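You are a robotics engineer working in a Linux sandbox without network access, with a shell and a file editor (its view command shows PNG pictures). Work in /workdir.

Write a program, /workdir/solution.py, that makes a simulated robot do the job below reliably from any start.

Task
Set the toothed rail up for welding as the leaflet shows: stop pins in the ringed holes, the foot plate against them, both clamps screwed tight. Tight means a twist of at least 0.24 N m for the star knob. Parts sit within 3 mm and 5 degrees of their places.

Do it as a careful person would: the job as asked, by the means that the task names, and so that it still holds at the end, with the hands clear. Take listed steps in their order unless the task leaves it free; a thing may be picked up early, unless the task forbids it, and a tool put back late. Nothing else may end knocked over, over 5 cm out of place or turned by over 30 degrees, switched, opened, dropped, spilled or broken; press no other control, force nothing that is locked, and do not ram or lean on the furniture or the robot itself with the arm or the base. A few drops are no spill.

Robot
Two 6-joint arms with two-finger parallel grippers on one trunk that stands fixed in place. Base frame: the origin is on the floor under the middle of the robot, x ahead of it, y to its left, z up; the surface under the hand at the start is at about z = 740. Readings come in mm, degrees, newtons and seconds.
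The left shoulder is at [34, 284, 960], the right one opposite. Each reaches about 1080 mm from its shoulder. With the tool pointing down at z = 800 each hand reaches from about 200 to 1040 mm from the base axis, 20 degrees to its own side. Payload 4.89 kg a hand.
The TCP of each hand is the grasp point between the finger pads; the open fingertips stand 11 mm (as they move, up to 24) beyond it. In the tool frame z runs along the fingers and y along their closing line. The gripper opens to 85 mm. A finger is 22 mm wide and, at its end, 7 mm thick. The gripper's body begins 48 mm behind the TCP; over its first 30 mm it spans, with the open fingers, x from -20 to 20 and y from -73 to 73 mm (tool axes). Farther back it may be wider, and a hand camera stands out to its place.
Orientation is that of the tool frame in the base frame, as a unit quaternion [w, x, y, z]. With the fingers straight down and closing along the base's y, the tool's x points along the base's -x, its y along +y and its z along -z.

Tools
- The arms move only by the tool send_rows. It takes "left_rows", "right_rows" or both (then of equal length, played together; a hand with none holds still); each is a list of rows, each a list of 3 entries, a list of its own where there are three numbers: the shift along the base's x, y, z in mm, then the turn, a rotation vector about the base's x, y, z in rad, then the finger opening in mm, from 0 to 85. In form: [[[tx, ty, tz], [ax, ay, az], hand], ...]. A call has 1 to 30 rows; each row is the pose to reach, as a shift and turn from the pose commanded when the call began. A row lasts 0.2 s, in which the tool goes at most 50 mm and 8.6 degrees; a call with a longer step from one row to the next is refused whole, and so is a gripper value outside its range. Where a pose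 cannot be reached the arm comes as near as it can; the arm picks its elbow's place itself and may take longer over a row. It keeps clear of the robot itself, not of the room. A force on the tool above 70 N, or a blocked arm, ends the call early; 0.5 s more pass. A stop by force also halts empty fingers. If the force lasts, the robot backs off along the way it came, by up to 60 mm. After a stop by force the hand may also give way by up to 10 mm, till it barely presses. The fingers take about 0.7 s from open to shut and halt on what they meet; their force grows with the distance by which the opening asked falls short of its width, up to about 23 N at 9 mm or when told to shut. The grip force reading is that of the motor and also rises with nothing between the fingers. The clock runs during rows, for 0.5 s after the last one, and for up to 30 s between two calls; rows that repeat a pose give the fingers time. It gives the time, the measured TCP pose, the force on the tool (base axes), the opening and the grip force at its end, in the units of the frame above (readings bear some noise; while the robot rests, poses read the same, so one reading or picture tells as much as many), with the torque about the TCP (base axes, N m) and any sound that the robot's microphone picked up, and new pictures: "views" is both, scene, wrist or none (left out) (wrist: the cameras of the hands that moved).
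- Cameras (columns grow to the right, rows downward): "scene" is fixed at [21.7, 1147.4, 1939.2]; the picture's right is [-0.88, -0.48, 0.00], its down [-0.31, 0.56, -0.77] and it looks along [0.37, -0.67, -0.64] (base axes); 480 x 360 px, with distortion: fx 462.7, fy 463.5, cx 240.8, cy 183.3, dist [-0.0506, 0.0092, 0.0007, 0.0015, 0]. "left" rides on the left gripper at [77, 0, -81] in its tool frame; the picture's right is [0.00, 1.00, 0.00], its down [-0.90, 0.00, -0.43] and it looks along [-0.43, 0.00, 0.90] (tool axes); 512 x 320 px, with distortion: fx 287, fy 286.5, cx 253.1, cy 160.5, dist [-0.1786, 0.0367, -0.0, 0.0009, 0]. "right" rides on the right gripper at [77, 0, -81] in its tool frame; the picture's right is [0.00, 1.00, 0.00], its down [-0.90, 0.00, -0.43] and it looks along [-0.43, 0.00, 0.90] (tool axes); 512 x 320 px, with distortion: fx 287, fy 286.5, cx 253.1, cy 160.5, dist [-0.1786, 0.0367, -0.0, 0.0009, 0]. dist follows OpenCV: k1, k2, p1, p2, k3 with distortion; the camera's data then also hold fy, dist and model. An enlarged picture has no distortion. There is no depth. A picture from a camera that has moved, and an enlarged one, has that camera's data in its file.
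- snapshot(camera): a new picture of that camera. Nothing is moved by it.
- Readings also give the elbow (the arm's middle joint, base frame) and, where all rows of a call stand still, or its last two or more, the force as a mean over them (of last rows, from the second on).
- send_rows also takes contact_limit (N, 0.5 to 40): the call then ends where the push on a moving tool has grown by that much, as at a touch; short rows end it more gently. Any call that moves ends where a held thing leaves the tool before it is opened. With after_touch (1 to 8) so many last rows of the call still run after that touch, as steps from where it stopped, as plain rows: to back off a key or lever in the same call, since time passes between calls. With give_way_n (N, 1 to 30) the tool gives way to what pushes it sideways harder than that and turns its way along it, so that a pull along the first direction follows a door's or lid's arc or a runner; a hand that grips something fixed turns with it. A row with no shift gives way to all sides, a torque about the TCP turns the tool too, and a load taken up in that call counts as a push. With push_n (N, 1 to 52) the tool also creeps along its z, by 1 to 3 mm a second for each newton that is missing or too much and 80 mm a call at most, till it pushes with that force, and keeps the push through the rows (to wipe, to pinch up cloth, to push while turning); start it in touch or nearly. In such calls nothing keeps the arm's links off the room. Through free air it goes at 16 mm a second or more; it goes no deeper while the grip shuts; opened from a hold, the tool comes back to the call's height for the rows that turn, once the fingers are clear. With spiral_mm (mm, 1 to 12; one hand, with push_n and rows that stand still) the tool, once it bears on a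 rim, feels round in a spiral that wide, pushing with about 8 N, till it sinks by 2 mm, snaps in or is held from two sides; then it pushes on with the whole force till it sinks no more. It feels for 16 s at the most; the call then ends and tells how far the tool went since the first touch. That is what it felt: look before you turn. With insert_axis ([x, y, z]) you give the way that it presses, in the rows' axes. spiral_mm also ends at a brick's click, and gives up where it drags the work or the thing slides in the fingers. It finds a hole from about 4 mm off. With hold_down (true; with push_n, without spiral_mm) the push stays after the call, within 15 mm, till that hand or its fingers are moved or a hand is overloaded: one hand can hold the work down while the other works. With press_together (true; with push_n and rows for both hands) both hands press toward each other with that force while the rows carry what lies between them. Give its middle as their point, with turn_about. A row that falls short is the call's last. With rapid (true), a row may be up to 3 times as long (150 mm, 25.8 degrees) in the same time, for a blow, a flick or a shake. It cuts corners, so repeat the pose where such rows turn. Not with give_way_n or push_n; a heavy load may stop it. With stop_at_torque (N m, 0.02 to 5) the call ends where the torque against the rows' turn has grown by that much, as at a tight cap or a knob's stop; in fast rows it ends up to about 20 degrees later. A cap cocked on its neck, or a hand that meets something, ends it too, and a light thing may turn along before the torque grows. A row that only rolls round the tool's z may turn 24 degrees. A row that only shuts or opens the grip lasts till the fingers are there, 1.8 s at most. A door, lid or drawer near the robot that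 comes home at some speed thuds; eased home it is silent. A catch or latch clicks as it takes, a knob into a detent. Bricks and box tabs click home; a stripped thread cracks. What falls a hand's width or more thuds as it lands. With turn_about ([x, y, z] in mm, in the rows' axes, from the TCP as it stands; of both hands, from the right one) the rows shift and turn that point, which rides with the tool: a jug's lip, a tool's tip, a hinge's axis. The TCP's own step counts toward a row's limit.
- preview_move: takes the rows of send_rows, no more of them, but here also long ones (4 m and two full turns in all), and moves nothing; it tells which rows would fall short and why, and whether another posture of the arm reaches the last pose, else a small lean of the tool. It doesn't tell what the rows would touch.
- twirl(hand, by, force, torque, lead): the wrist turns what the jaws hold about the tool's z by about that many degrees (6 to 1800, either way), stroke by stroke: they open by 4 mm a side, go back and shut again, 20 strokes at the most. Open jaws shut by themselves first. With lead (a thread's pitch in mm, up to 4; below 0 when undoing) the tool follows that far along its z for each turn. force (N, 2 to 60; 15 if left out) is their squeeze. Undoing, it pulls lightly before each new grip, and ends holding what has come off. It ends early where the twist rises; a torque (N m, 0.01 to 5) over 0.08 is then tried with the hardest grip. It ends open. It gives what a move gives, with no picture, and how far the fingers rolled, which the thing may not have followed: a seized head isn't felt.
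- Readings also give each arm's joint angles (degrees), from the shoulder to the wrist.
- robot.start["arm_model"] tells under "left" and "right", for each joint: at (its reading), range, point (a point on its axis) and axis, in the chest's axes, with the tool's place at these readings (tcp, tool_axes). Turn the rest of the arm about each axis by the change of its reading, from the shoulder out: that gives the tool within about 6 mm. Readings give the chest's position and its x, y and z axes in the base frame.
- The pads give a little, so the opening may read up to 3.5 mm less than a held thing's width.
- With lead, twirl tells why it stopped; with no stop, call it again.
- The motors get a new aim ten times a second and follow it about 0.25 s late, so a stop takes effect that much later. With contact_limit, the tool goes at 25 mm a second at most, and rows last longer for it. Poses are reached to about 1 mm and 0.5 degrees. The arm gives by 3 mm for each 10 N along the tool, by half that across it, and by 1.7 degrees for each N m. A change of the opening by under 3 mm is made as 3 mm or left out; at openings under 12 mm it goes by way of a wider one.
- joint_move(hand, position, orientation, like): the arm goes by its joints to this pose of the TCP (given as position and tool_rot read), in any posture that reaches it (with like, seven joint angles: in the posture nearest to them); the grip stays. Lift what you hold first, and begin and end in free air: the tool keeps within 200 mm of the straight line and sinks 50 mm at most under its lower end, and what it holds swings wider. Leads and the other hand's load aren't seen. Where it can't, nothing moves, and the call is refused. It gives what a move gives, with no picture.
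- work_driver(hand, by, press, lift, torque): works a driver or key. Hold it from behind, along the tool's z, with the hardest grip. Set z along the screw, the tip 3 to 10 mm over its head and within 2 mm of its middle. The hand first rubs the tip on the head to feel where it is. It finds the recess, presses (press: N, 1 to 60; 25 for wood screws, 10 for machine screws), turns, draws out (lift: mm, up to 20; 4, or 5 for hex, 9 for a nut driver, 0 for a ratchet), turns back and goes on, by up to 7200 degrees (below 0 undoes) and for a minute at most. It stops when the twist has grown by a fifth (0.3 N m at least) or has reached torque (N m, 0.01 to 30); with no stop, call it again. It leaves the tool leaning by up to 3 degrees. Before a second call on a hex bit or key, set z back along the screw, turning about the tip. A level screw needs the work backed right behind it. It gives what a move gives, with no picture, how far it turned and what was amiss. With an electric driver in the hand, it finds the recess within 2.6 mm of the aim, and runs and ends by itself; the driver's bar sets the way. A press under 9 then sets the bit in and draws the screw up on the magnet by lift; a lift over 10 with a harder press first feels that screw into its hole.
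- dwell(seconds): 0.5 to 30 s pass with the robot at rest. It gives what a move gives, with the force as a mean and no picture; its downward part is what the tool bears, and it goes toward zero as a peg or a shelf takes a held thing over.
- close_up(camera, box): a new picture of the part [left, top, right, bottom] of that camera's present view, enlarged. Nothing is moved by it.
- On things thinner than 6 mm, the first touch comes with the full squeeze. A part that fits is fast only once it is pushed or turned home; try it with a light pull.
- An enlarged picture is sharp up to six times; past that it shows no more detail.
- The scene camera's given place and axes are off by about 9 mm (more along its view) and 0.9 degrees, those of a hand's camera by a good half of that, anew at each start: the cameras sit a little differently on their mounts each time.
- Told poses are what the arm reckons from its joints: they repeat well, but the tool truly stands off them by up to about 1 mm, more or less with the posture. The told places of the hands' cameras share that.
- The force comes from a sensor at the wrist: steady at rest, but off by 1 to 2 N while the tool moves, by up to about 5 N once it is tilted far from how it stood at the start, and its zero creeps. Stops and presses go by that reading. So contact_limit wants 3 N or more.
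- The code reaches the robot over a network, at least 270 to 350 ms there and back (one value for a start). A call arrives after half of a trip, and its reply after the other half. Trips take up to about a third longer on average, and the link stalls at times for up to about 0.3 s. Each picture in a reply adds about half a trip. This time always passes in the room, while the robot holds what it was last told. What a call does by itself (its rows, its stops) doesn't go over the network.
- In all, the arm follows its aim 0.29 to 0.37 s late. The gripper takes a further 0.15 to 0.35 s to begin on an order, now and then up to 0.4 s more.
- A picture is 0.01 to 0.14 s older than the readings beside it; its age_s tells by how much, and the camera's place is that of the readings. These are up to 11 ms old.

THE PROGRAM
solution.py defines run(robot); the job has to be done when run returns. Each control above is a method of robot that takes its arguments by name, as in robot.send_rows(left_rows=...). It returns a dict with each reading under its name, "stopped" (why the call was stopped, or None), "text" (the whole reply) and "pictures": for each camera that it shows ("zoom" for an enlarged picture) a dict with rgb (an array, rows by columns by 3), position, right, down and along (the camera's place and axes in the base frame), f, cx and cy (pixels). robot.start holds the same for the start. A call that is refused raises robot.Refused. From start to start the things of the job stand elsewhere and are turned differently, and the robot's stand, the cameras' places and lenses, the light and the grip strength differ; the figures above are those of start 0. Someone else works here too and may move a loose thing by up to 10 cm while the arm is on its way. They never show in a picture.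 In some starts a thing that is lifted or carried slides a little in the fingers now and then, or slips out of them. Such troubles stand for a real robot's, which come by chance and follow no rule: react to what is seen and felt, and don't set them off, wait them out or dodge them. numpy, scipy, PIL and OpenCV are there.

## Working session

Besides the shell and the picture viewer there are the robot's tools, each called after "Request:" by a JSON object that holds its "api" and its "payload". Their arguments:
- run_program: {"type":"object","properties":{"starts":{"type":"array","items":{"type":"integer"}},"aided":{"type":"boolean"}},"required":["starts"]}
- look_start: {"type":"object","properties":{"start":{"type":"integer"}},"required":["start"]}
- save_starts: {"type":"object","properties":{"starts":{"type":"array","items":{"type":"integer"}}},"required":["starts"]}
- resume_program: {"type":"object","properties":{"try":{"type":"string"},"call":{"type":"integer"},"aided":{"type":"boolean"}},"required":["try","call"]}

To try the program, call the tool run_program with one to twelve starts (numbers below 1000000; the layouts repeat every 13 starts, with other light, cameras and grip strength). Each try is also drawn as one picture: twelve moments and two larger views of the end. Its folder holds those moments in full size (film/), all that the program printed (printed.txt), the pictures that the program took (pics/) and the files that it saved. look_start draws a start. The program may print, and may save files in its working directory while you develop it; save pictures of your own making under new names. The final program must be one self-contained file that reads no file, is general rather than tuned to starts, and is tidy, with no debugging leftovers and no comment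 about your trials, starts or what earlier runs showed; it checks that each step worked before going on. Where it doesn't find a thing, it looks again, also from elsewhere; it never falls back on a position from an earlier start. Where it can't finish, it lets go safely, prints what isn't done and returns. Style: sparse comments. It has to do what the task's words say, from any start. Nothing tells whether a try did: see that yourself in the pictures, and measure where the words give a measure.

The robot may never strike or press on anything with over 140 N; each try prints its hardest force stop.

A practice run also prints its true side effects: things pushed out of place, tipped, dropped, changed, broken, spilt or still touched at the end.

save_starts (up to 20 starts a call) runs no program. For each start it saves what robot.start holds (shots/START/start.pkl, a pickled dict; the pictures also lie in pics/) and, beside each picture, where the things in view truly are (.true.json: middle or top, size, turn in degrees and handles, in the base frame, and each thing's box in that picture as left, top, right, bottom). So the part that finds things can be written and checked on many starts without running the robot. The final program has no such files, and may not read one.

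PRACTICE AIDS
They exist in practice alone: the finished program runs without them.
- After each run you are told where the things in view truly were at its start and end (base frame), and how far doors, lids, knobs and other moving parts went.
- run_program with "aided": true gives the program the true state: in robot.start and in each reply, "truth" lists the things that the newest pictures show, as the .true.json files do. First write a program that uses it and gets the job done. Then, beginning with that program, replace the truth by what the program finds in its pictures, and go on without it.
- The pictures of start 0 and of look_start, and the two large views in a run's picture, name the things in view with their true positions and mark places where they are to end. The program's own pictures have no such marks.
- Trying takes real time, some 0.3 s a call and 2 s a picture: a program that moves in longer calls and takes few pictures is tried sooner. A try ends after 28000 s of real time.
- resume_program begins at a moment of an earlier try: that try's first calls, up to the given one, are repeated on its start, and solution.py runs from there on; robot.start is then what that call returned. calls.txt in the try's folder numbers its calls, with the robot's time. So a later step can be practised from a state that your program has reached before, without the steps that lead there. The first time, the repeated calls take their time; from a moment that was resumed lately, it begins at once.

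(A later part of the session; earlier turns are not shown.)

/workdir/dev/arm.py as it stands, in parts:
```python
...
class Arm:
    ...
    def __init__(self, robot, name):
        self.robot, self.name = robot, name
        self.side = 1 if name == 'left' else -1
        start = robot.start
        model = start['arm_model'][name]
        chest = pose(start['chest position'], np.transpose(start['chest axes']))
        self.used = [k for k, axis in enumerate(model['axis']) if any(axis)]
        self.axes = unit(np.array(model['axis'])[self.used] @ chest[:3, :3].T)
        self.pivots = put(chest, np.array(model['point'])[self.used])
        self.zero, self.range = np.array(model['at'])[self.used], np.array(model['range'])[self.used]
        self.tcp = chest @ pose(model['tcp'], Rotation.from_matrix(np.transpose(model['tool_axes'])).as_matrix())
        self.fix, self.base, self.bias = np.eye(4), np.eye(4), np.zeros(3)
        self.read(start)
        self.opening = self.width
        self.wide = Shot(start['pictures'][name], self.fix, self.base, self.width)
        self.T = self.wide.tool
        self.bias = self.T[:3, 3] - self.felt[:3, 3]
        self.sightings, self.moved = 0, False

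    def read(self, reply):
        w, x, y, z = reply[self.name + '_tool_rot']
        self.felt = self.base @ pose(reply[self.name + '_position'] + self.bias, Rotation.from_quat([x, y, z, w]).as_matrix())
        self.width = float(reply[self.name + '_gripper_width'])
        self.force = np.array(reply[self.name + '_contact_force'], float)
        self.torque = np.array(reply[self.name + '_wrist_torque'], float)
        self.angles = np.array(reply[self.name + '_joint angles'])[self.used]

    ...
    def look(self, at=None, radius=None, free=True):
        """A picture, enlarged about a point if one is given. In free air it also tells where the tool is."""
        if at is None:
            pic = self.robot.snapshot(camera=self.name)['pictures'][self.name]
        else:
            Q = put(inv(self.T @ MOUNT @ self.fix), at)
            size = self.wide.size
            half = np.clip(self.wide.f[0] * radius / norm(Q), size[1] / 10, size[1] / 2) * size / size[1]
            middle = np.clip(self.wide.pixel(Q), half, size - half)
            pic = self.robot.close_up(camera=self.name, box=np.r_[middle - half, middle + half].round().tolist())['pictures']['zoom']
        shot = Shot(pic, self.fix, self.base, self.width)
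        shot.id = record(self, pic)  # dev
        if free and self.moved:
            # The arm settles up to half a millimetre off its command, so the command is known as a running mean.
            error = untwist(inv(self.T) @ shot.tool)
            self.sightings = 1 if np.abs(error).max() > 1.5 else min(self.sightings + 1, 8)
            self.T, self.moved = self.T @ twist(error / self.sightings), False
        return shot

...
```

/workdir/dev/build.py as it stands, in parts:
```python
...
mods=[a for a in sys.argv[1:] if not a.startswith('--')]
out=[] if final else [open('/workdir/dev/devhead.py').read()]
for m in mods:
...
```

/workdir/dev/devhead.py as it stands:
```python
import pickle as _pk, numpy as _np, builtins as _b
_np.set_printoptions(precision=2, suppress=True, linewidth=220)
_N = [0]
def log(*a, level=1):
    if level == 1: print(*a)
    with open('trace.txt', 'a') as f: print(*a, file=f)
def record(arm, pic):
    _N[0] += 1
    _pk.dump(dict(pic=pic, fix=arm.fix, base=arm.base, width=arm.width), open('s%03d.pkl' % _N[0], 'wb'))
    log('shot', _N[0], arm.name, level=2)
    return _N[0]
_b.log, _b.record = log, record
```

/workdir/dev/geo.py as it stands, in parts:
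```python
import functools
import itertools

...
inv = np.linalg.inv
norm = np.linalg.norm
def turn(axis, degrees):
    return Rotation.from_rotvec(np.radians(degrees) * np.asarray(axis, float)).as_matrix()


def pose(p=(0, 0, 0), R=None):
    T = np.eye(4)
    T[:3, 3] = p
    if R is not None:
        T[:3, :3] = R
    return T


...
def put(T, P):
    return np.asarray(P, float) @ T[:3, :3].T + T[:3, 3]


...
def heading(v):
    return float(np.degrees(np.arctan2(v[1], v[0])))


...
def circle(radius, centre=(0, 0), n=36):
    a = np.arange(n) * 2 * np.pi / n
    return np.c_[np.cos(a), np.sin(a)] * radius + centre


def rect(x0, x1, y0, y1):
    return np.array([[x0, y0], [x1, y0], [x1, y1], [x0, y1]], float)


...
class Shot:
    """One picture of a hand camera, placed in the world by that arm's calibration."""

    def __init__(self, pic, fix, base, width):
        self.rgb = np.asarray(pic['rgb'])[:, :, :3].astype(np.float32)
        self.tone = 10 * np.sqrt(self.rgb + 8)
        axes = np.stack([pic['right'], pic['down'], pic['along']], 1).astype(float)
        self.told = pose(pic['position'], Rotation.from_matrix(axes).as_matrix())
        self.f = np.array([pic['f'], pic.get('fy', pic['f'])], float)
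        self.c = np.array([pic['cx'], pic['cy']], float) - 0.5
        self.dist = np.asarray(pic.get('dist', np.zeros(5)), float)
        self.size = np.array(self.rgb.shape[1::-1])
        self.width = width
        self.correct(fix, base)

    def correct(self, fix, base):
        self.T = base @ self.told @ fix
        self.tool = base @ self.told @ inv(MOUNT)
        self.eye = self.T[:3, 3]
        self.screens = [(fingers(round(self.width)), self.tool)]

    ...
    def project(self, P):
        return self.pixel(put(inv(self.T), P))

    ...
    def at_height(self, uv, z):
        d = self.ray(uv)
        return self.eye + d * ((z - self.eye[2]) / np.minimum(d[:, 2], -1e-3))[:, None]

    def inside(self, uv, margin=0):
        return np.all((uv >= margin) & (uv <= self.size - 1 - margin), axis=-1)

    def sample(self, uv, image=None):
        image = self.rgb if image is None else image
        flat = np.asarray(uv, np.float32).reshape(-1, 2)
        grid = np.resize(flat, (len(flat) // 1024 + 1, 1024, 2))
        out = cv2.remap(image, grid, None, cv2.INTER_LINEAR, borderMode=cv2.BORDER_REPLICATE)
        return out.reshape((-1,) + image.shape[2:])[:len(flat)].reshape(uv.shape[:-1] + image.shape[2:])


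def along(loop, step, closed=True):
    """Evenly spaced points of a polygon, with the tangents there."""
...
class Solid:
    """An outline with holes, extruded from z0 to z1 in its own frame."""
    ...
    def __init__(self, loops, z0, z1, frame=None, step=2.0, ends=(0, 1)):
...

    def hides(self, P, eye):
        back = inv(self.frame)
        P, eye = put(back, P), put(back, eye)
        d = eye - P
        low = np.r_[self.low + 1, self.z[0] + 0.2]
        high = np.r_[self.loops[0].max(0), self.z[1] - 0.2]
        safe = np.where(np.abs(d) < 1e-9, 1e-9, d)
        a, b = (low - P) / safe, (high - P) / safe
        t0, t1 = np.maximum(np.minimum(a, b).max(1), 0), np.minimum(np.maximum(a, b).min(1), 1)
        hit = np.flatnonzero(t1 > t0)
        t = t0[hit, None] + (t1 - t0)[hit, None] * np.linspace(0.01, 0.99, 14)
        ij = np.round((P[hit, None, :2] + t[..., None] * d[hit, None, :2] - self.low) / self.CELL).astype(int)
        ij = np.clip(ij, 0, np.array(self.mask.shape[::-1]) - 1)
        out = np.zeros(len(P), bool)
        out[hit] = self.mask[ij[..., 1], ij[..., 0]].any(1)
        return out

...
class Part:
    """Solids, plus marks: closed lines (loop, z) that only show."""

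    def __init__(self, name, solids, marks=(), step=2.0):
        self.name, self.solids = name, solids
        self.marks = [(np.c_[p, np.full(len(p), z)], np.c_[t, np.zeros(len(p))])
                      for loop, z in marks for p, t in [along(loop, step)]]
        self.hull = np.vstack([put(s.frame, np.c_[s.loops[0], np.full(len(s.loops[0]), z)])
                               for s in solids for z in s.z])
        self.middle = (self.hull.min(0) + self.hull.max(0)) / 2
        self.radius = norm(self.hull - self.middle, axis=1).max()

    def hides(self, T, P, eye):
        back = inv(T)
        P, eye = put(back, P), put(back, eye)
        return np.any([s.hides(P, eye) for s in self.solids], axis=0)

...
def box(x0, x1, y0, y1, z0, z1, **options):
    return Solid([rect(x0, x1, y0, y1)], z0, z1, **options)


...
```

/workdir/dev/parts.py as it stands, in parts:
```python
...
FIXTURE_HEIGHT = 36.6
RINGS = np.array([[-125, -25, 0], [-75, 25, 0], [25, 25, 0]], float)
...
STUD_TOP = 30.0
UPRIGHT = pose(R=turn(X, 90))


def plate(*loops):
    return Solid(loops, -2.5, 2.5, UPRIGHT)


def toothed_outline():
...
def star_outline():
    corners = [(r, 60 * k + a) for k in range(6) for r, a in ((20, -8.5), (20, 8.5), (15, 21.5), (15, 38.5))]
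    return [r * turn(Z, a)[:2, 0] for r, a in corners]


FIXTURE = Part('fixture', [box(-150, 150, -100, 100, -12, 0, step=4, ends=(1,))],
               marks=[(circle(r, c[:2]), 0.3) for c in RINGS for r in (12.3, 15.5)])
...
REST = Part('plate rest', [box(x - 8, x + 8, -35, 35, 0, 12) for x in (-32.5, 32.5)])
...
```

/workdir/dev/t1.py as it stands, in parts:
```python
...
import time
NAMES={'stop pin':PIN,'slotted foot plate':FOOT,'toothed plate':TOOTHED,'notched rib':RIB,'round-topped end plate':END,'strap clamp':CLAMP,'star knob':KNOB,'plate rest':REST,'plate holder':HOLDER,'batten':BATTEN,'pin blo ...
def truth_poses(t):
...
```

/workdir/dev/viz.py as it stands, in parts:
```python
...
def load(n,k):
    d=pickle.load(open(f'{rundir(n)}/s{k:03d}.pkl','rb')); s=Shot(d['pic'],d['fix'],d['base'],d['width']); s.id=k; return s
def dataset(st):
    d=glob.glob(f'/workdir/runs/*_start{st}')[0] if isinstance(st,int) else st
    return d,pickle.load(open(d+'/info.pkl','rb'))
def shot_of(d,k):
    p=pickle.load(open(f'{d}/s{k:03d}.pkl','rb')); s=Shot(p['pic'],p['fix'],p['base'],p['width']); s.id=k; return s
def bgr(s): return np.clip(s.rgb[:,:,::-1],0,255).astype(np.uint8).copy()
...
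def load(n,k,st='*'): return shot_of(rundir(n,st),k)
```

View /tmp/a.png

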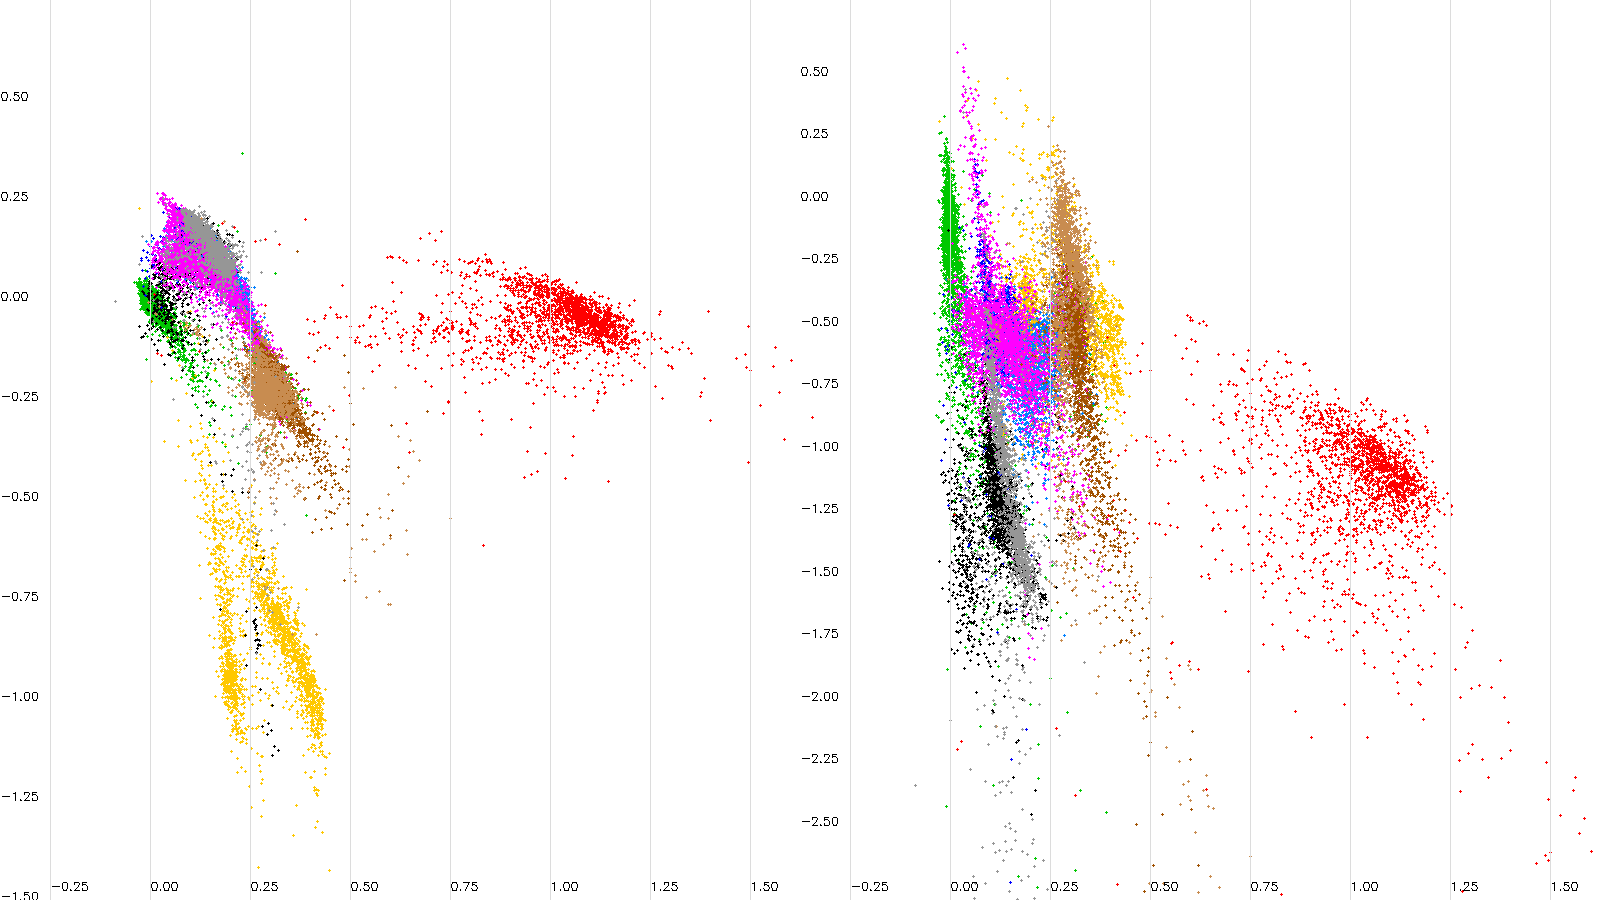

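```bash
cd /workdir/dev; cat > sight.py <<'EOF'
from fitting import *  # dev


def rise(x, at, width):
    return np.clip((x - at) / width + 0.5, 0, 1)


def table_colour(shots, F):
    """The table's colour as one camera sees it round the fixture, in logarithms."""
    P = put(F, np.c_[circle(230, n=200), np.full(200, -FIXTURE_HEIGHT)])
    L = np.log(np.vstack([s.sample(uv[s.inside(uv)], cv2.blur(s.rgb, (5, 5))) for s in shots for uv in [s.project(P)]]) + 4)
    chroma = L - L[:, 1:2]
    alike = norm(chroma[:, None] - chroma, axis=2) < 0.03
    green = chroma.sum(1) < np.percentile(chroma.sum(1), 60)
    return np.median(L[alike[np.argmax(alike.sum(1) * green)]], 0)


def colours(shot):
    """How much each pixel looks like each material, judged against the table."""
    if shot.colours is None:
        L = np.log(cv2.GaussianBlur(shot.rgb, (0, 0), 1) + 4)
        D = L - shot.table
        bare = (np.abs(D - D[..., 1:2]).max(2) < 0.05) & (D[..., 1] > -0.5)
        if bare.mean() > 0.03:
            D = L - np.median(L[bare], 0)
        a, b, light = D[..., 0] - D[..., 1], D[..., 2] - D[..., 1], D[..., 1]
        red, brass = rise(a + b, 0.55, 0.2), rise(-a - b, 0.14, 0.14) * rise(a, 0.08, 0.06)
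        wood = rise(a, 0.19, 0.08) * rise(-b, 0.06, 0.08) * (1 - red) * (1 - brass)
        plain = (1 - red) * (1 - brass) * (1 - wood)
        grey = rise(a + b, 0.11, 0.08) * plain
        shot.colours = dict(red=red, brass=brass, wood=wood, grey=grey, steel=grey * rise(light, -1.05, 0.25),
                            dark=np.maximum(grey * rise(-light, 0.65, 0.25), plain * rise(-light, 1.35, 0.3)))
    return shot.colours


def silhouette(part, T, shot, corner=(0, 0), size=None):
    mask = np.zeros(tuple(shot.size if size is None else size)[::-1], np.uint8)
    for solid in part.solids:
        a, b = (shot.project(put(T @ solid.frame, np.c_[solid.outline, np.full(len(solid.outline), z)])) - corner
                for z in solid.z)
        for share in np.linspace(0, 1, int(min(np.abs(a - b).max(), 200) / 2) + 2):
            cv2.fillPoly(mask, [np.round(8 * (a + share * (b - a))).astype(np.int32)], 1, shift=3)
    return mask


def colour_map(shot, colour, known):
    """A colour's map without the fingers and the known things."""
    hidden = np.max([silhouette(part, T, shot) for part, T in [*shot.screens, *known]], 0)
    return (colours(shot)[colour] * (1 - cv2.dilate(hidden, np.ones((3, 3), np.uint8)))).astype(np.float32)


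def overlap(part, T, shot, image, slack=0.0):
    """How well a part's silhouette matches a colour map, after the best level shift of up to `slack` mm."""
    centre = put(T, part.middle)
    scale = shot.f[0] / norm(centre - shot.eye)
    band, reach = int(3 * scale) + 2, int(slack * scale)
    uv = shot.project(put(T, part.hull))
    corner = np.floor(uv.min(0)).astype(int) - band - 1
    size = np.ceil(uv.max(0)).astype(int) + band + 2 - corner
    if size.max() > 1500:
        return 0.0, T
    mask = silhouette(part, T, shot, corner, size)
    rim = cv2.dilate(mask, cv2.getStructuringElement(cv2.MORPH_ELLIPSE, (2 * band + 1,) * 2)) - mask
    kernel = (mask / max(mask.sum(), 1) - rim / max(rim.sum(), 1)).astype(np.float32)
    window = cv2.warpAffine(image, np.c_[np.eye(2), reach - corner], tuple(map(int, size + 2 * reach)))
    _, score, _, at = cv2.minMaxLoc(cv2.matchTemplate(window, kernel, cv2.TM_CCORR))
    return score, pose(shot.at_height(shot.project(centre) + at - reach, centre[2])[0] - centre) @ T


def resting(part, rest, yaw, at):
    """A part's pose in one of its ways to rest, with its middle over a point of the surface."""
    R = turn(Z, yaw) @ rest.R
    return pose([*(at - R @ part.middle)[:2], at[2] + rest.raised - (part.hull @ R[2]).min()], R)


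def guesses(part, shot, image, at, keep):
    """The likeliest poses of a part near a point of the surface."""
    found = []
    for rest in part.rests:
        tried = [overlap(part, resting(part, rest, yaw, at), shot, image, 0.5 * part.radius + 5)
                 for yaw in np.arange(0, rest.period, min(15, 800 / part.radius))]
        for _ in range(2):
            if tried:
                best = max(tried, key=lambda t: t[0])[1]
                tried = [t for t in tried if (t[1][:3, :3] * best[:3, :3]).sum() < 2.4]
                found.append(overlap(part, best, shot, image, 6))
    return sorted(found, key=lambda t: -t[0])[:keep]


def spot(part, shot, known, F):
    """Where a shot seems to show a part: (score, pose) for each patch of its colour."""
    image, table = colour_map(shot, part.colour, known), F[2, 3] - FIXTURE_HEIGHT
    radius = part.radius * shot.f[0] / (shot.eye[2] - table)
    smooth = cv2.GaussianBlur(image, (0, 0), 0.25 * radius)
    peaks = (smooth == cv2.dilate(smooth, np.ones((int(0.3 * radius) * 2 + 1,) * 2, np.uint8))) & (smooth > 0.15)
    found = []
    for v, u in sorted(np.argwhere(peaks), key=lambda p: -smooth[tuple(p)])[:12]:
        at = shot.at_height([u, v], F[2, 3] + 10)[0] - 10 * Z
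        if np.any(np.abs(put(inv(F), at)[:2]) > (150, 100)):
            at = shot.at_height([u, v], table + 12)[0] - 12 * Z
        if 250 < at[0] < 1200 and abs(at[1]) < 700:
            found += guesses(part, shot, image, at, 1)
    return found


def distinct(part, found, least):
    """The best of the sightings at each place."""
    kept = []
    for score, T in sorted(found, key=lambda t: -t[0]):
        if score > least and all(norm(put(T, part.middle) - put(U, part.middle)) > 0.7 * part.radius + 3 for U in kept):
            kept.append(T)
    return kept


def find_leaflet(shots, F):
    """The pose of the leaflet's stand, from its pale face against the table."""
    def grid(xs, ys, slope):
        return np.array([[x, y, slope * y] for x in xs for y in ys])

    face = grid(np.linspace(-205, 205, 21), (4, 12, 30), 265 / 193)
    table = np.vstack([grid(np.linspace(-205, 205, 21), (-6, -18), 0), grid((-225, -250, 225, 250), (-10, -5, 0, 5), 0)])
    P, weight = np.vstack([face, table]), np.r_[np.full(len(face), 1 / len(face)), np.full(len(table), -1 / len(table))]
    images = [cv2.blur(colour_map(s, 'grey', [(FIXTURE, F)]), (5, 5)) for s in shots]
    best, spread = np.array([F[0, 3] + 230, F[1, 3], -90]), np.array([130, 300, 30])
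    for _ in range(4):
        tries = best + spread * np.random.default_rng(0).uniform(-1, 1, (4000, 3))
        W = np.einsum('kij,nj->kni', Rotation.from_euler('z', tries[:, 2:], degrees=True).as_matrix(), P)
        W += np.c_[tries[:, :2], np.full(len(tries), F[2, 3] - FIXTURE_HEIGHT)][:, None]
        seen = np.max([s.sample(uv, image) * s.inside(uv) for s, image in zip(shots, images) for uv in [s.project(W)]], 0)
        best, spread, score = tries[np.argmax(seen @ weight)], spread / 3, (seen @ weight).max()
    log('leaflet', best, score, level=2)  # dev
    return pose([*best[:2], F[2, 3] - FIXTURE_HEIGHT], turn(Z, best[2])) if score > 0.4 else None
EOF
python3 - <<'EOF'
s=open('/workdir/dev/geo.py').read()
s=s.replace("def __init__(self, pic, fix, base, width):","def __init__(self, pic, fix, base, width, table=None):")
s=s.replace("        self.width = width\n","        self.width, self.table, self.colours = width, table, None\n")
s=s.replace("""    def __init__(self, name, solids, marks=(), step=2.0):
        self.name, self.solids = name, solids
""","""    def __init__(self, name, solids, marks=(), step=2.0, colour='grey', rests=()):
        self.name, self.solids, self.colour, self.rests = name, solids, colour, rests
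""")
s=s.replace("import functools\n","import collections\nimport functools\n")
open('/workdir/dev/geo.py','w').write(s)
s=open('/workdir/dev/parts.py').read()
i=s.index("FIXTURE = Part")
s=s[:i]+'''def rest(axis=Z, angle=0.0, period=360.0, raised=0.0):
    """A way to rest: a part's tilt, the turn after which it looks the same, and its height over the surface."""
    return Rest(turn(axis, angle), period, raised)


FIXTURE = Part('fixture', [box(-150, 150, -100, 100, -12, 0, step=4, ends=(1,))],
               marks=[(circle(r, c[:2]), 0.3) for c in RINGS for r in (12.3, 15.5)])
STUD = Part('stud', [Solid([circle(4)], 0, STUD_TOP)])
PIN = Part('stop pin', [Solid([circle(12)], 0, 23, step=1.5), Solid([circle(7.8)], -13.2, 0, step=1.5, ends=(0,))],
           marks=[(circle(10.9), 24)], step=1.5, colour='brass', rests=[rest(period=1), rest(Y, 90), rest(Y, 180, 1)])
FOOT = Part('foot plate', [Solid([rect(-100, 100, -25, 25), rect(-82.5, -61.5, -3, 3), rect(39.5, 70.5, -3, 3),
                                  rect(86.5, 92.5, -10.5, 10.5)], 0, 8)], colour='steel', rests=[rest(raised=12), rest()])
TOOTHED = Part('toothed plate', [plate(toothed_outline())], colour='steel', rests=[rest(X, 90), rest(X, -90)])
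RIB = Part('rib', [plate([(-24, 0), (-3, 0), (-3, 21.5), (3, 21.5), (3, 0), (24, 0), (24, 36), (18, 42), (-18, 42),
                          (-24, 36)])], colour='steel', rests=[rest(X, 90)])
END = Part('end plate', [plate(np.vstack([[(-24, 0), (-10, 0), (-10, -7), (10, -7), (10, 0), (24, 0)],
                                          circle(24, (0, 40))[:19]]), circle(5, (0, 48)))], colour='steel', rests=[rest(X, 90)])
CLAMP = Part('clamp', [Solid([rect(-28, 30, -11, 11), circle(4.75)], 8, 20, step=1.5),
                       box(-28, -18, -11, 11, 0, 8, step=1.5, ends=(0,))], colour='red',
             rests=[rest(), rest(Y, 9.5), rest(X, 90), rest(X, -90), rest(X, 180)])
KNOB = Part('star knob', [Solid([star_outline()], 9, 25, step=1.5), Solid([circle(9)], 0, 9, step=1.5, ends=(0,))],
            colour='dark', rests=[rest(period=60), rest(X, 180, 60)])
HOLDER = Part('plate holder', [box(-115, 115, -50, 50, 0, 6, step=4)] +
              [box(-115, 115, y - 5, y + 5, 6, 22, step=4, ends=(1,)) for y in (-40.3, -23.7, 23.7, 40.3)],
              colour='wood', rests=[rest(period=180)])
BLOCK = Part('pin block', [box(-85, 85, -22, 22, 0, 22, step=3)], colour='wood', rests=[rest(period=180)])
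BATTEN = Part('batten', [box(-55, 55, -8, 8, 0, 8, step=3)], colour='wood', rests=[rest(period=180)])
LEAFLET = Part('leaflet', [Solid([[(0, 0), (193, 0), (193, 265)]], -210, 210, pose(R=turn(Z, 90) @ turn(X, 90)), step=20)])
'''
s=s.replace("UPRIGHT = pose(R=turn(X, 90))\n","UPRIGHT = pose(R=turn(X, 90))\nRest = collections.namedtuple('Rest', 'R period raised')\n")
open('/workdir/dev/parts.py','w').write(s)
s=open('/workdir/dev/t1.py').read().replace("'plate rest':REST,","")
open('/workdir/dev/t1.py','w').write(s)
s=open('/workdir/dev/viz.py').read().replace("p['width']); s.id=k; return s","p['width'],p.get('table')); s.id=k; return s")
open('/workdir/dev/viz.py','w').write(s)
s=open('/workdir/dev/devhead.py').read().replace("width=arm.width)","width=arm.width, table=arm.table)")
open('/workdir/dev/devhead.py','w').write(s)
EOF
cat > t4.py <<'EOF'
from t1 import *
from sight import *
import sys
for st in range(13,25):
    d,info=dataset(st); F=info['F']; shots={}
    for k,n in enumerate(('left','right')):
        cal=[shot_of(d,i) for i in info['cal'][n]]
        for s in cal: s.correct(*info[n])
        tb=table_colour(cal,F)
        shots[n]=[shot_of(d,i) for i in info['survey'][3*k:3*k+3]]
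        for s in shots[n]: s.table=tb
    t0=time.time()
    Lf=find_leaflet(shots['left']+shots['right'],F)
    t=[t for t in info['truth'] if t['name']=='leaflet'][0]
    print(st,'leaflet',None if Lf is None else (put(Lf,LEAFLET.middle)-t['centre'],round(heading(Lf[:,0])-t['yaw'],1)),'%.1fs'%(time.time()-t0))
    known=[(FIXTURE,F),(LEAFLET,Lf)]
    for part,n in ((PIN,'right'),(CLAMP,'right'),(KNOB,'right'),(BLOCK,'right'),(BATTEN,'right'),(FOOT,'left'),(HOLDER,'left')):
        t0=time.time()
        found=[f for s in shots[n] for f in spot(part,s,known,F)]
        tr=[np.array(t['centre']) for t in info['truth'] if NAMES.get(t['name']) is part]
        o=[]
        for T in distinct(part,found,0.25):
            sc=[s for s,U in found if U is T][0]; e=min(norm(put(T,part.middle)-c) for c in tr)
            o.append('%.2f(%.0f)'%(sc,e) if e<15 else '[%.2f]'%sc)
        print('   ',part.name,len(tr),' '.join(o),'%.1fs'%(time.time()-t0),end=';')
    print()
EOF
python3 t4.py
```

```text
13 leaflet (array([-0.06, -5.35, -0.47]), 0.1) 1.2s
    stop pin 3 0.86(3) 0.84(3) 0.79(5) 0.2s;    clamp 2 0.89(1) 0.85(6) 0.4s;    star knob 2 0.80(1) 0.70(6) [0.33] [0.32] [0.30] [0.28] [0.28] [0.28] [0.28] [0.27] [0.27] [0.25] 0.2s;    pin block 1 0.78(1) 0.3s;    batten 1 0.64(2) [0.44] [0.43] 0.2s;    foot plate 1 0.67(2) [0.58] [0.50] [0.39] [0.34] [0.29] [0.26] [0.25] 2.3s;    plate holder 1 0.70(3) [0.26] 0.6s;
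14 leaflet (array([ 0.72,  2.75, -1.42]), 0.0) 1.1s
    stop pin 3 0.81(2) 0.81(7) 0.81(6) 0.3s;    clamp 2 0.89(3) 0.86(4) 0.5s;    star knob 2 0.72(4) 0.69(4) [0.35] [0.34] [0.28] [0.27] [0.26] 0.2s;    pin block 1 0.92(2) 0.2s;    batten 1 [0.67] 0.64(1) [0.46] [0.41] 0.2s;    foot plate 1 0.81(1) [0.50] [0.44] [0.44] [0.33] [0.25] 1.9s;    plate holder 1 0.69(7) 0.4s;
15 leaflet (array([ 3.25,  3.98, -1.  ]), 0.1) 1.1s
    stop pin 3 0.88(3) 0.88(8) 0.86(8) 0.2s;    clamp 2 0.85(4) 0.83(3) 0.3s;    star knob 2 0.78(4) 0.73(8) [0.34] [0.25] 0.1s;    pin block 1 0.93(3) [0.36] 0.3s;    batten 1 0.74(3) [0.46] [0.42] [0.41] [0.38] 0.2s;    foot plate 1 0.83(1) [0.58] [0.40] [0.37] 1.8s;    plate holder 1 0.77(3) 0.4s;
16 leaflet (array([ 0.25, -0.13, -0.48]), -0.0) 1.1s
    stop pin 3 0.85(5) 0.83(9) 0.81(6) 0.3s;    clamp 2 0.88(4) 0.86(5) 0.4s;    star knob 2 0.79(2) 0.69(6) [0.37] [0.32] [0.27] 0.2s;    pin block 1 0.94(4) 0.3s;    batten 1 [0.45] 0.42(1) [0.41] [0.27] 0.2s;    foot plate 1 0.77(0) [0.49] [0.43] [0.42] [0.29] 2.3s;    plate holder 1 0.68(3) [0.36] 0.8s;
17 leaflet (array([-0.5 ,  3.12, -0.63]), 0.2) 1.1s
    stop pin 3 0.89(3) 0.87(5) 0.87(5) 0.2s;    clamp 2 0.89(1) 0.88(2) 0.8s;    star knob 2 0.78(4) 0.72(5) [0.61] [0.35] [0.29] [0.27] 0.2s;    pin block 1 0.93(1) 0.4s;    batten 1 0.66(2) [0.43] [0.43] [0.39] 0.2s;    foot plate 1 0.87(3) [0.50] [0.36] [0.35] [0.35] [0.30] [0.26] 2.7s;    plate holder 1 0.75(3) [0.48] [0.35] 0.9s;
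18 leaflet (array([ 2.12, -2.32, -0.78]), -0.5) 1.1s
    stop pin 3 0.86(5) 0.82(3) 0.82(2) 0.2s;    clamp 2 0.88(4) 0.87(4) 0.7s;    star knob 2 0.76(2) 0.74(4) [0.38] [0.29] [0.26] 0.2s;    pin block 1 0.91(1) [0.28] 0.3s;    batten 1 [0.44] [0.41] 0.36(2) [0.33] [0.26] [0.26] 0.3s;    foot plate 1 0.80(1) [0.42] [0.41] [0.27] 1.7s;    plate holder 1 0.70(5) 0.4s;
19 leaflet (array([ 1.19,  5.11, -0.49]), -0.5) 1.1s
    stop pin 3 0.85(4) 0.84(6) 0.83(7) 0.3s;    clamp 2 0.90(4) 0.87(2) 0.6s;    star knob 2 0.79(3) 0.78(3) [0.56] [0.56] [0.41] [0.36] [0.34] [0.31] [0.30] [0.29] [0.28] [0.28] [0.27] [0.27] [0.26] [0.25] [0.25] 0.3s;    pin block 1 0.94(3) 0.3s;    batten 1 0.54(4) [0.43] [0.41] [0.39] 0.2s;    foot plate 1 0.83(3) [0.48] [0.48] [0.46] [0.40] [0.35] [0.30] [0.26] 2.3s;    plate holder 1 0.72(1) 0.4s;
20 leaflet (array([ 2.07,  2.77, -1.19]), -0.1) 1.2s
    stop pin 3 0.86(5) 0.85(3) 0.84(7) 0.3s;    clamp 2 0.81(3) 0.79(3) 0.4s;    star knob 2 0.72(8) 0.69(7) [0.38] [0.35] [0.26] [0.26] 0.2s;    pin block 1 0.94(2) 0.3s;    batten 1 0.65(3) [0.50] [0.44] [0.40] 0.2s;    foot plate 1 0.72(3) [0.52] [0.40] [0.39] [0.39] [0.38] [0.31] 2.7s;    plate holder 1 0.71(6) [0.30] 0.7s;
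21 leaflet (array([-1.3 , -2.29, -0.08]), -0.1) 1.1s
    stop pin 3 0.84(5) 0.83(7) 0.83(9) 0.3s;    clamp 2 0.84(3) 0.83(3) 0.4s;    star knob 2 0.74(3) 0.71(3) [0.38] [0.28] [0.28] 0.1s;    pin block 1 0.92(2) 0.3s;    batten 1 [0.56] [0.45] 0.42(3) [0.39] [0.26] 0.2s;    foot plate 1 0.80(2) [0.50] [0.49] [0.46] 1.9s;    plate holder 1 0.70(4) 0.6s;
22 leaflet (array([ 2.4 ,  4.23, -0.37]), -0.6) 1.1s
    stop pin 3 0.87(2) 0.85(8) 0.84(4) 0.3s;    clamp 2 0.89(5) 0.85(3) 0.4s;    star knob 2 0.80(2) 0.75(6) [0.56] [0.56] [0.43] [0.30] 0.1s;    pin block 1 0.94(4) 0.3s;    batten 1 0.72(3) [0.45] [0.42] [0.26] 0.2s;    foot plate 1 0.68(2) [0.50] [0.50] [0.38] [0.38] [0.36] [0.28] [0.26] 2.5s;    plate holder 1 0.70(1) [0.44] [0.32] [0.27] 0.8s;
23 leaflet (array([-0.01, -2.85, -0.54]), 0.4) 1.0s
    stop pin 3 0.86(8) 0.85(1) 0.85(2) 0.2s;    clamp 2 0.89(3) 0.88(3) 0.4s;    star knob 2 0.87(2) 0.81(4) [0.54] [0.46] [0.43] [0.33] [0.30] 0.2s;    pin block 1 0.92(1) [0.32] [0.26] 0.3s;    batten 1 0.78(2) [0.49] [0.48] [0.46] 0.2s;    foot plate 1 0.71(3) [0.55] [0.47] [0.44] [0.40] [0.31] [0.31] [0.30] 2.6s;    plate holder 1 0.70(2) [0.43] 1.0s;
24 leaflet (array([ 2.07, -2.6 , -0.47]), 0.4) 1.1s
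    stop pin 3 0.88(6) 0.86(6) 0.86(5) 0.2s;    clamp 2 0.85(4) 0.84(4) [0.30] 0.4s;    star knob 2 0.80(3) 0.77(7) [0.58] [0.45] [0.40] [0.39] [0.34] [0.33] [0.29] [0.27] 0.3s;    pin block 1 0.92(2) [0.25] 0.3s;    batten 1 0.74(2) [0.44] [0.41] [0.39] [0.35] [0.25] 0.2s;    foot plate 1 0.83(1) [0.54] [0.47] [0.45] [0.27] [0.25] 2.4s;    plate holder 1 0.78(2) 0.5s;
```

```bash
cd /workdir/dev; python3 - <<'EOF'
s=open('geo.py').read()
s=s.replace("""    def hides(self, P, eye):
        back = inv(self.frame)
""","""    def skin(self):
        \"\"\"Points all over the surface.\"\"\"
        face = np.argwhere(self.mask[::6, ::6])[:, ::-1] * 6 * self.CELL + self.low
        line = along(self.loops[0], 1.0)[0]
        layers = [(face, z) for z in self.z] + [(line, z) for z in np.linspace(*self.z, int(self.z[1] - self.z[0]) + 2)]
        return put(self.frame, np.vstack([np.c_[p, np.full(len(p), z)] for p, z in layers]))

    def hides(self, P, eye):
        back = inv(self.frame)
""")
s=s.replace("""    def hides(self, T, P, eye):
""","""    @functools.cached_property
    def skin(self):
        return np.vstack([s.skin() for s in self.solids])

    def hides(self, T, P, eye):
""")
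open('geo.py','w').write(s)
s=open('arm.py').read()
s=s.replace("self.fix, self.base, self.bias = np.eye(4), np.eye(4), np.zeros(3)","self.fix, self.base, self.bias, self.table = np.eye(4), np.eye(4), np.zeros(3), None")
s=s.replace("shot = Shot(pic, self.fix, self.base, self.width)","shot = Shot(pic, self.fix, self.base, self.width, self.table)")
open('arm.py','w').write(s)
EOF
cat > t5.py <<'EOF'
import pickle
d=pickle.load(open('/workdir/shots/0/start.pkl','rb')) if 0 else None
EOF
grep -rn "preview" /workdir/runs/*/calls.txt /workdir/dev/*.py | head -3; ls /workdir/runs/009_start13 | head -8; head -c 1500 /workdir/runs/009_start13/calls.txt; grep -h SHORT /workdir/runs/009*/trace.txt | head -5; python3 --version
```

```text
/workdir/runs/005_start8/calls.txt:45:45 70.0 s preview_move
/workdir/dev/e1.py:17:    print(robot.preview_move(right_rows=[[[500, 0, 0], [0, 0, 0], 30]]))
calls.txt
film
film.png
info.pkl
pics
printed.txt
s001.pkl
s002.pkl
1 2.3 s send_rows
2 5.1 s send_rows
3 5.5 s snapshot
4 7.9 s send_rows
5 8.3 s snapshot
6 11.7 s send_rows
7 12.1 s snapshot
8 15.3 s send_rows
9 15.7 s snapshot
10 20.5 s send_rows
11 20.9 s snapshot
12 25.7 s send_rows
13 26.1 s snapshot
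14 29.3 s send_rows
15 29.7 s snapshot
16 33.0 s send_rows
17 35.3 s send_rows
18 35.7 s snapshot
19 37.9 s send_rows
20 40.7 s send_rows
21 41.1 s snapshot
22 41.6 s close_up
23 44.2 s send_rows
24 44.6 s snapshot
25 45.1 s close_up
26 47.4 s send_rows
27 47.7 s snapshot
28 48.3 s close_up
29 50.5 s send_rows
30 50.9 s close_up
31 53.3 s send_rows
32 53.6 s close_up
33 56.5 s send_rows
34 56.9 s close_up
35 59.3 s send_rows
36 59.6 s close_up
37 62.9 s send_rows
38 66.7 s send_rows
39 67.0 s snapshot
40 70.5 s send_rows
41 70.8 s snapshot
42 74.1 s send_rows
43 74.4 s snapshot
44 79.3 s send_rows
45 79.6 s snapshot
46 84.5 s send_rows
47 84.9 s snapshot
48 88.1 s send_rows
49 88.5 s snapshot
50 91.9 s send_rows
51 94.4 s send_rows
52 94.8 s snapshot
53 97.0 s send_rows
54 99.8 s send_rows
55 100.2 s snapshot
56 100.7 s close_up
57 103.4 s send_rows
58 103.7 s snapshot
59 104.3 s close_up
60 106.5 s send_rows
61 106.8 s snapshot
62 107.4 s close_up
63 110.6 s send_rows
64 111.0 s close_up
65 113.2 s send_rows
66 113.6 s close_up
67 116.0 s send_rows
68 116.4 s close_up
69 118.8 s send_rows
70 119.2 s close_up
71 121.9 s send_rows
72 122.2 s close_up
73 124.3 s send_rows
74 124.6 s close_up
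75 128.1 s send_rows
76 128.4 s close_up
77 130.8 sSHORT ["left hand out of reach, approached as far as the arm can: row 6 (row 6: the arm would meet the robot's body; short by 24.0 mm and 6.0 degrees)"]
SHORT ["right hand out of reach, approached as far as the arm can: row 6 (row 6: the arm would meet the robot's body; short by 7.0 mm and 3.0 degrees)"]
SHORT ["right hand out of reach, approached as far as the arm can: row 6 (row 6: the arm would meet the robot's body; short by 8.0 mm and 3.0 degrees)"]
SHORT ["left hand out of reach, approached as far as the arm can: row 7 (row 7: the arm would meet the robot's body; short by 14.0 mm and 3.0 degrees)"]
SHORT ['right hand out of reach, approached as far as the arm can: row 13 (row 13: joint 3 at its end (1 is at the shoulder); short by 5.0 mm and 8.0 degrees)']
Python 3.13.15
```

```bash
cd /workdir; tail -c 900 runs/005_start8/printed.txt; echo; grep -h -B1 SHORT runs/009*/trace.txt | cut -c1-200 | head -20; python3 - <<'EOF'
import pickle,glob
d=pickle.load(open(glob.glob('/workdir/shots/*/start.pkl')[0],'rb'))
print(d['arm_model']['right'])
EOF
```

```text
 the commanded pose now lies on the row's line, as far along as the tool got
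66 66.0 [ 520.1 -149.5  757.8] [ 0.1 -0.3  1.1] [ 520.5 -150.3  757.9]
[ 520.1 -149.5  757.8] [0.3 0.  0.9] [ 520.5 -150.4  757.9]
stopped stopped in row 13 (right hand): the force on the tool changed by as much as was asked; the commanded pose now lies on the row's line, as far along as the tool got
85 85.2 [ 520.1 -149.6  751.1] [0.7 0.1 1.4] [ 520.4 -150.5  751.8]
[ 520.1 -149.6  751.2] [ 0.8 -0.2  1. ] [ 520.4 -150.6  751.8]
{'stopped': None, 'text': 'right hand would fall short: row 1 (row 1: joint 3 at its end (1 is at the shoulder); short by 74.0 mm and 0.0 degrees; no clear posture reaches the last pose from here)', 'right hand would fall short': 'row 1 (row 1: joint 3 at its end (1 is at the shoulder); short by 74.0 mm and 0.0 degrees; no clear posture reaches the last pose from here)', 'pictures': {}}

send left 8 {} [168.02   0.05 108.5   -0.01 -47.99   0.01] None [-1.2, -1.2, -0.1] [0.12, -0.14, 0.08] 85.3
SHORT ["left hand out of reach, approached as far as the arm can: row 6 (row 6: the arm would meet the robot's body; short by 24.0 mm and 6.0 degrees)"]
--
send right 8 {} [138.49  -0.02  42.7    0.01 -47.98   0.01] None [1.0, 0.6, -2.8] [-0.07, -0.03, -0.02] 85.3
SHORT ["right hand out of reach, approached as far as the arm can: row 6 (row 6: the arm would meet the robot's body; short by 7.0 mm and 3.0 degrees)"]
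--
send right 8 {} [138.56   0.01  42.65  -0.01 -48.     0.02] None [1.0, 1.5, 0.5] [-0.18, 0.11, -0.09] 85.2
SHORT ["right hand out of reach, approached as far as the arm can: row 6 (row 6: the arm would meet the robot's body; short by 8.0 mm and 3.0 degrees)"]
--
send left 9 {} [167.97  -0.1  108.52  -0.01 -48.01  -0.04] None [-0.3, 0.9, 2.4] [-0.09, 0.09, -0.03] 84.8
SHORT ["left hand out of reach, approached as far as the arm can: row 7 (row 7: the arm would meet the robot's body; short by 14.0 mm and 3.0 degrees)"]
--
send right 18 {} [  11.48   23.56   62.43   20.82    2.44 -118.19] None [0.0, -0.6, 0.3] [0.09, -0.02, -0.04] 85.2
SHORT ['right hand out of reach, approached as far as the arm can: row 13 (row 13: joint 3 at its end (1 is at the shoulder); short by 5.0 mm and 8.0 degrees)']
--
send right 9 {} [139.4    0.01  37.76   0.01 -48.    -0.  ] None [2.7, 0.6, -0.2] [-0.09, 0.35, -0.01] 85.3
SHORT ["right hand out of reach, approached as far as the arm can: row 6 (row 6: the arm would meet the robot's body; short by 5.0 mm and 2.0 degrees)"]
--
send right 8 {} [138.49  -0.06  42.62  -0.04 -47.98  -0.01] None [0.5, 0.1, -0.2] [0.01, 0.05, -0.04] 85.2
SHORT ["right hand out of reach, approached as far as the arm can: row 6 (row 6: the arm would meet the robot's body; short by 15.0 mm and 5.0 degrees)"]
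{'at': [-12.57, 4.26, 0.0, 102.05, 106.29, 89.99, -12.57], 'range': [[-170.0, 170.0], [-95.0, 112.0], [0.0, 0.0], [2.0, 164.0], [-66.0, 273.0], [-170.0, 170.0], [-175.0, 175.0]], 'point': [[60.0, -420.0, 0.0], [90.0, -285.3, 0.0], [90.0, -285.3, 0.0], [92.3, -420.0, 423.8], [459.6, -501.9, 313.7], [487.2, -378.0, 313.7], [584.8, -399.7, 213.7]], 'axis': [[0.0, 0.0, 1.0], [0.2176, 0.976, 0.0], [0.0, 0.0, 0.0], [0.2176, 0.976, 0.0], [-0.2176, -0.976, 0.0], [-0.976, 0.2176, 0.0004], [-0.0003, 0.0002, -1.0]], 'slides': [False, False, False, False, False, False, False], 'tcp': [584.7, -399.7, 71.7], 'tool_axes': [[-1.0, -0.0001, 0.0003], [-0.0001, 1.0, 0.0002], [-0.0003, 0.0002, -1.0]]}
```

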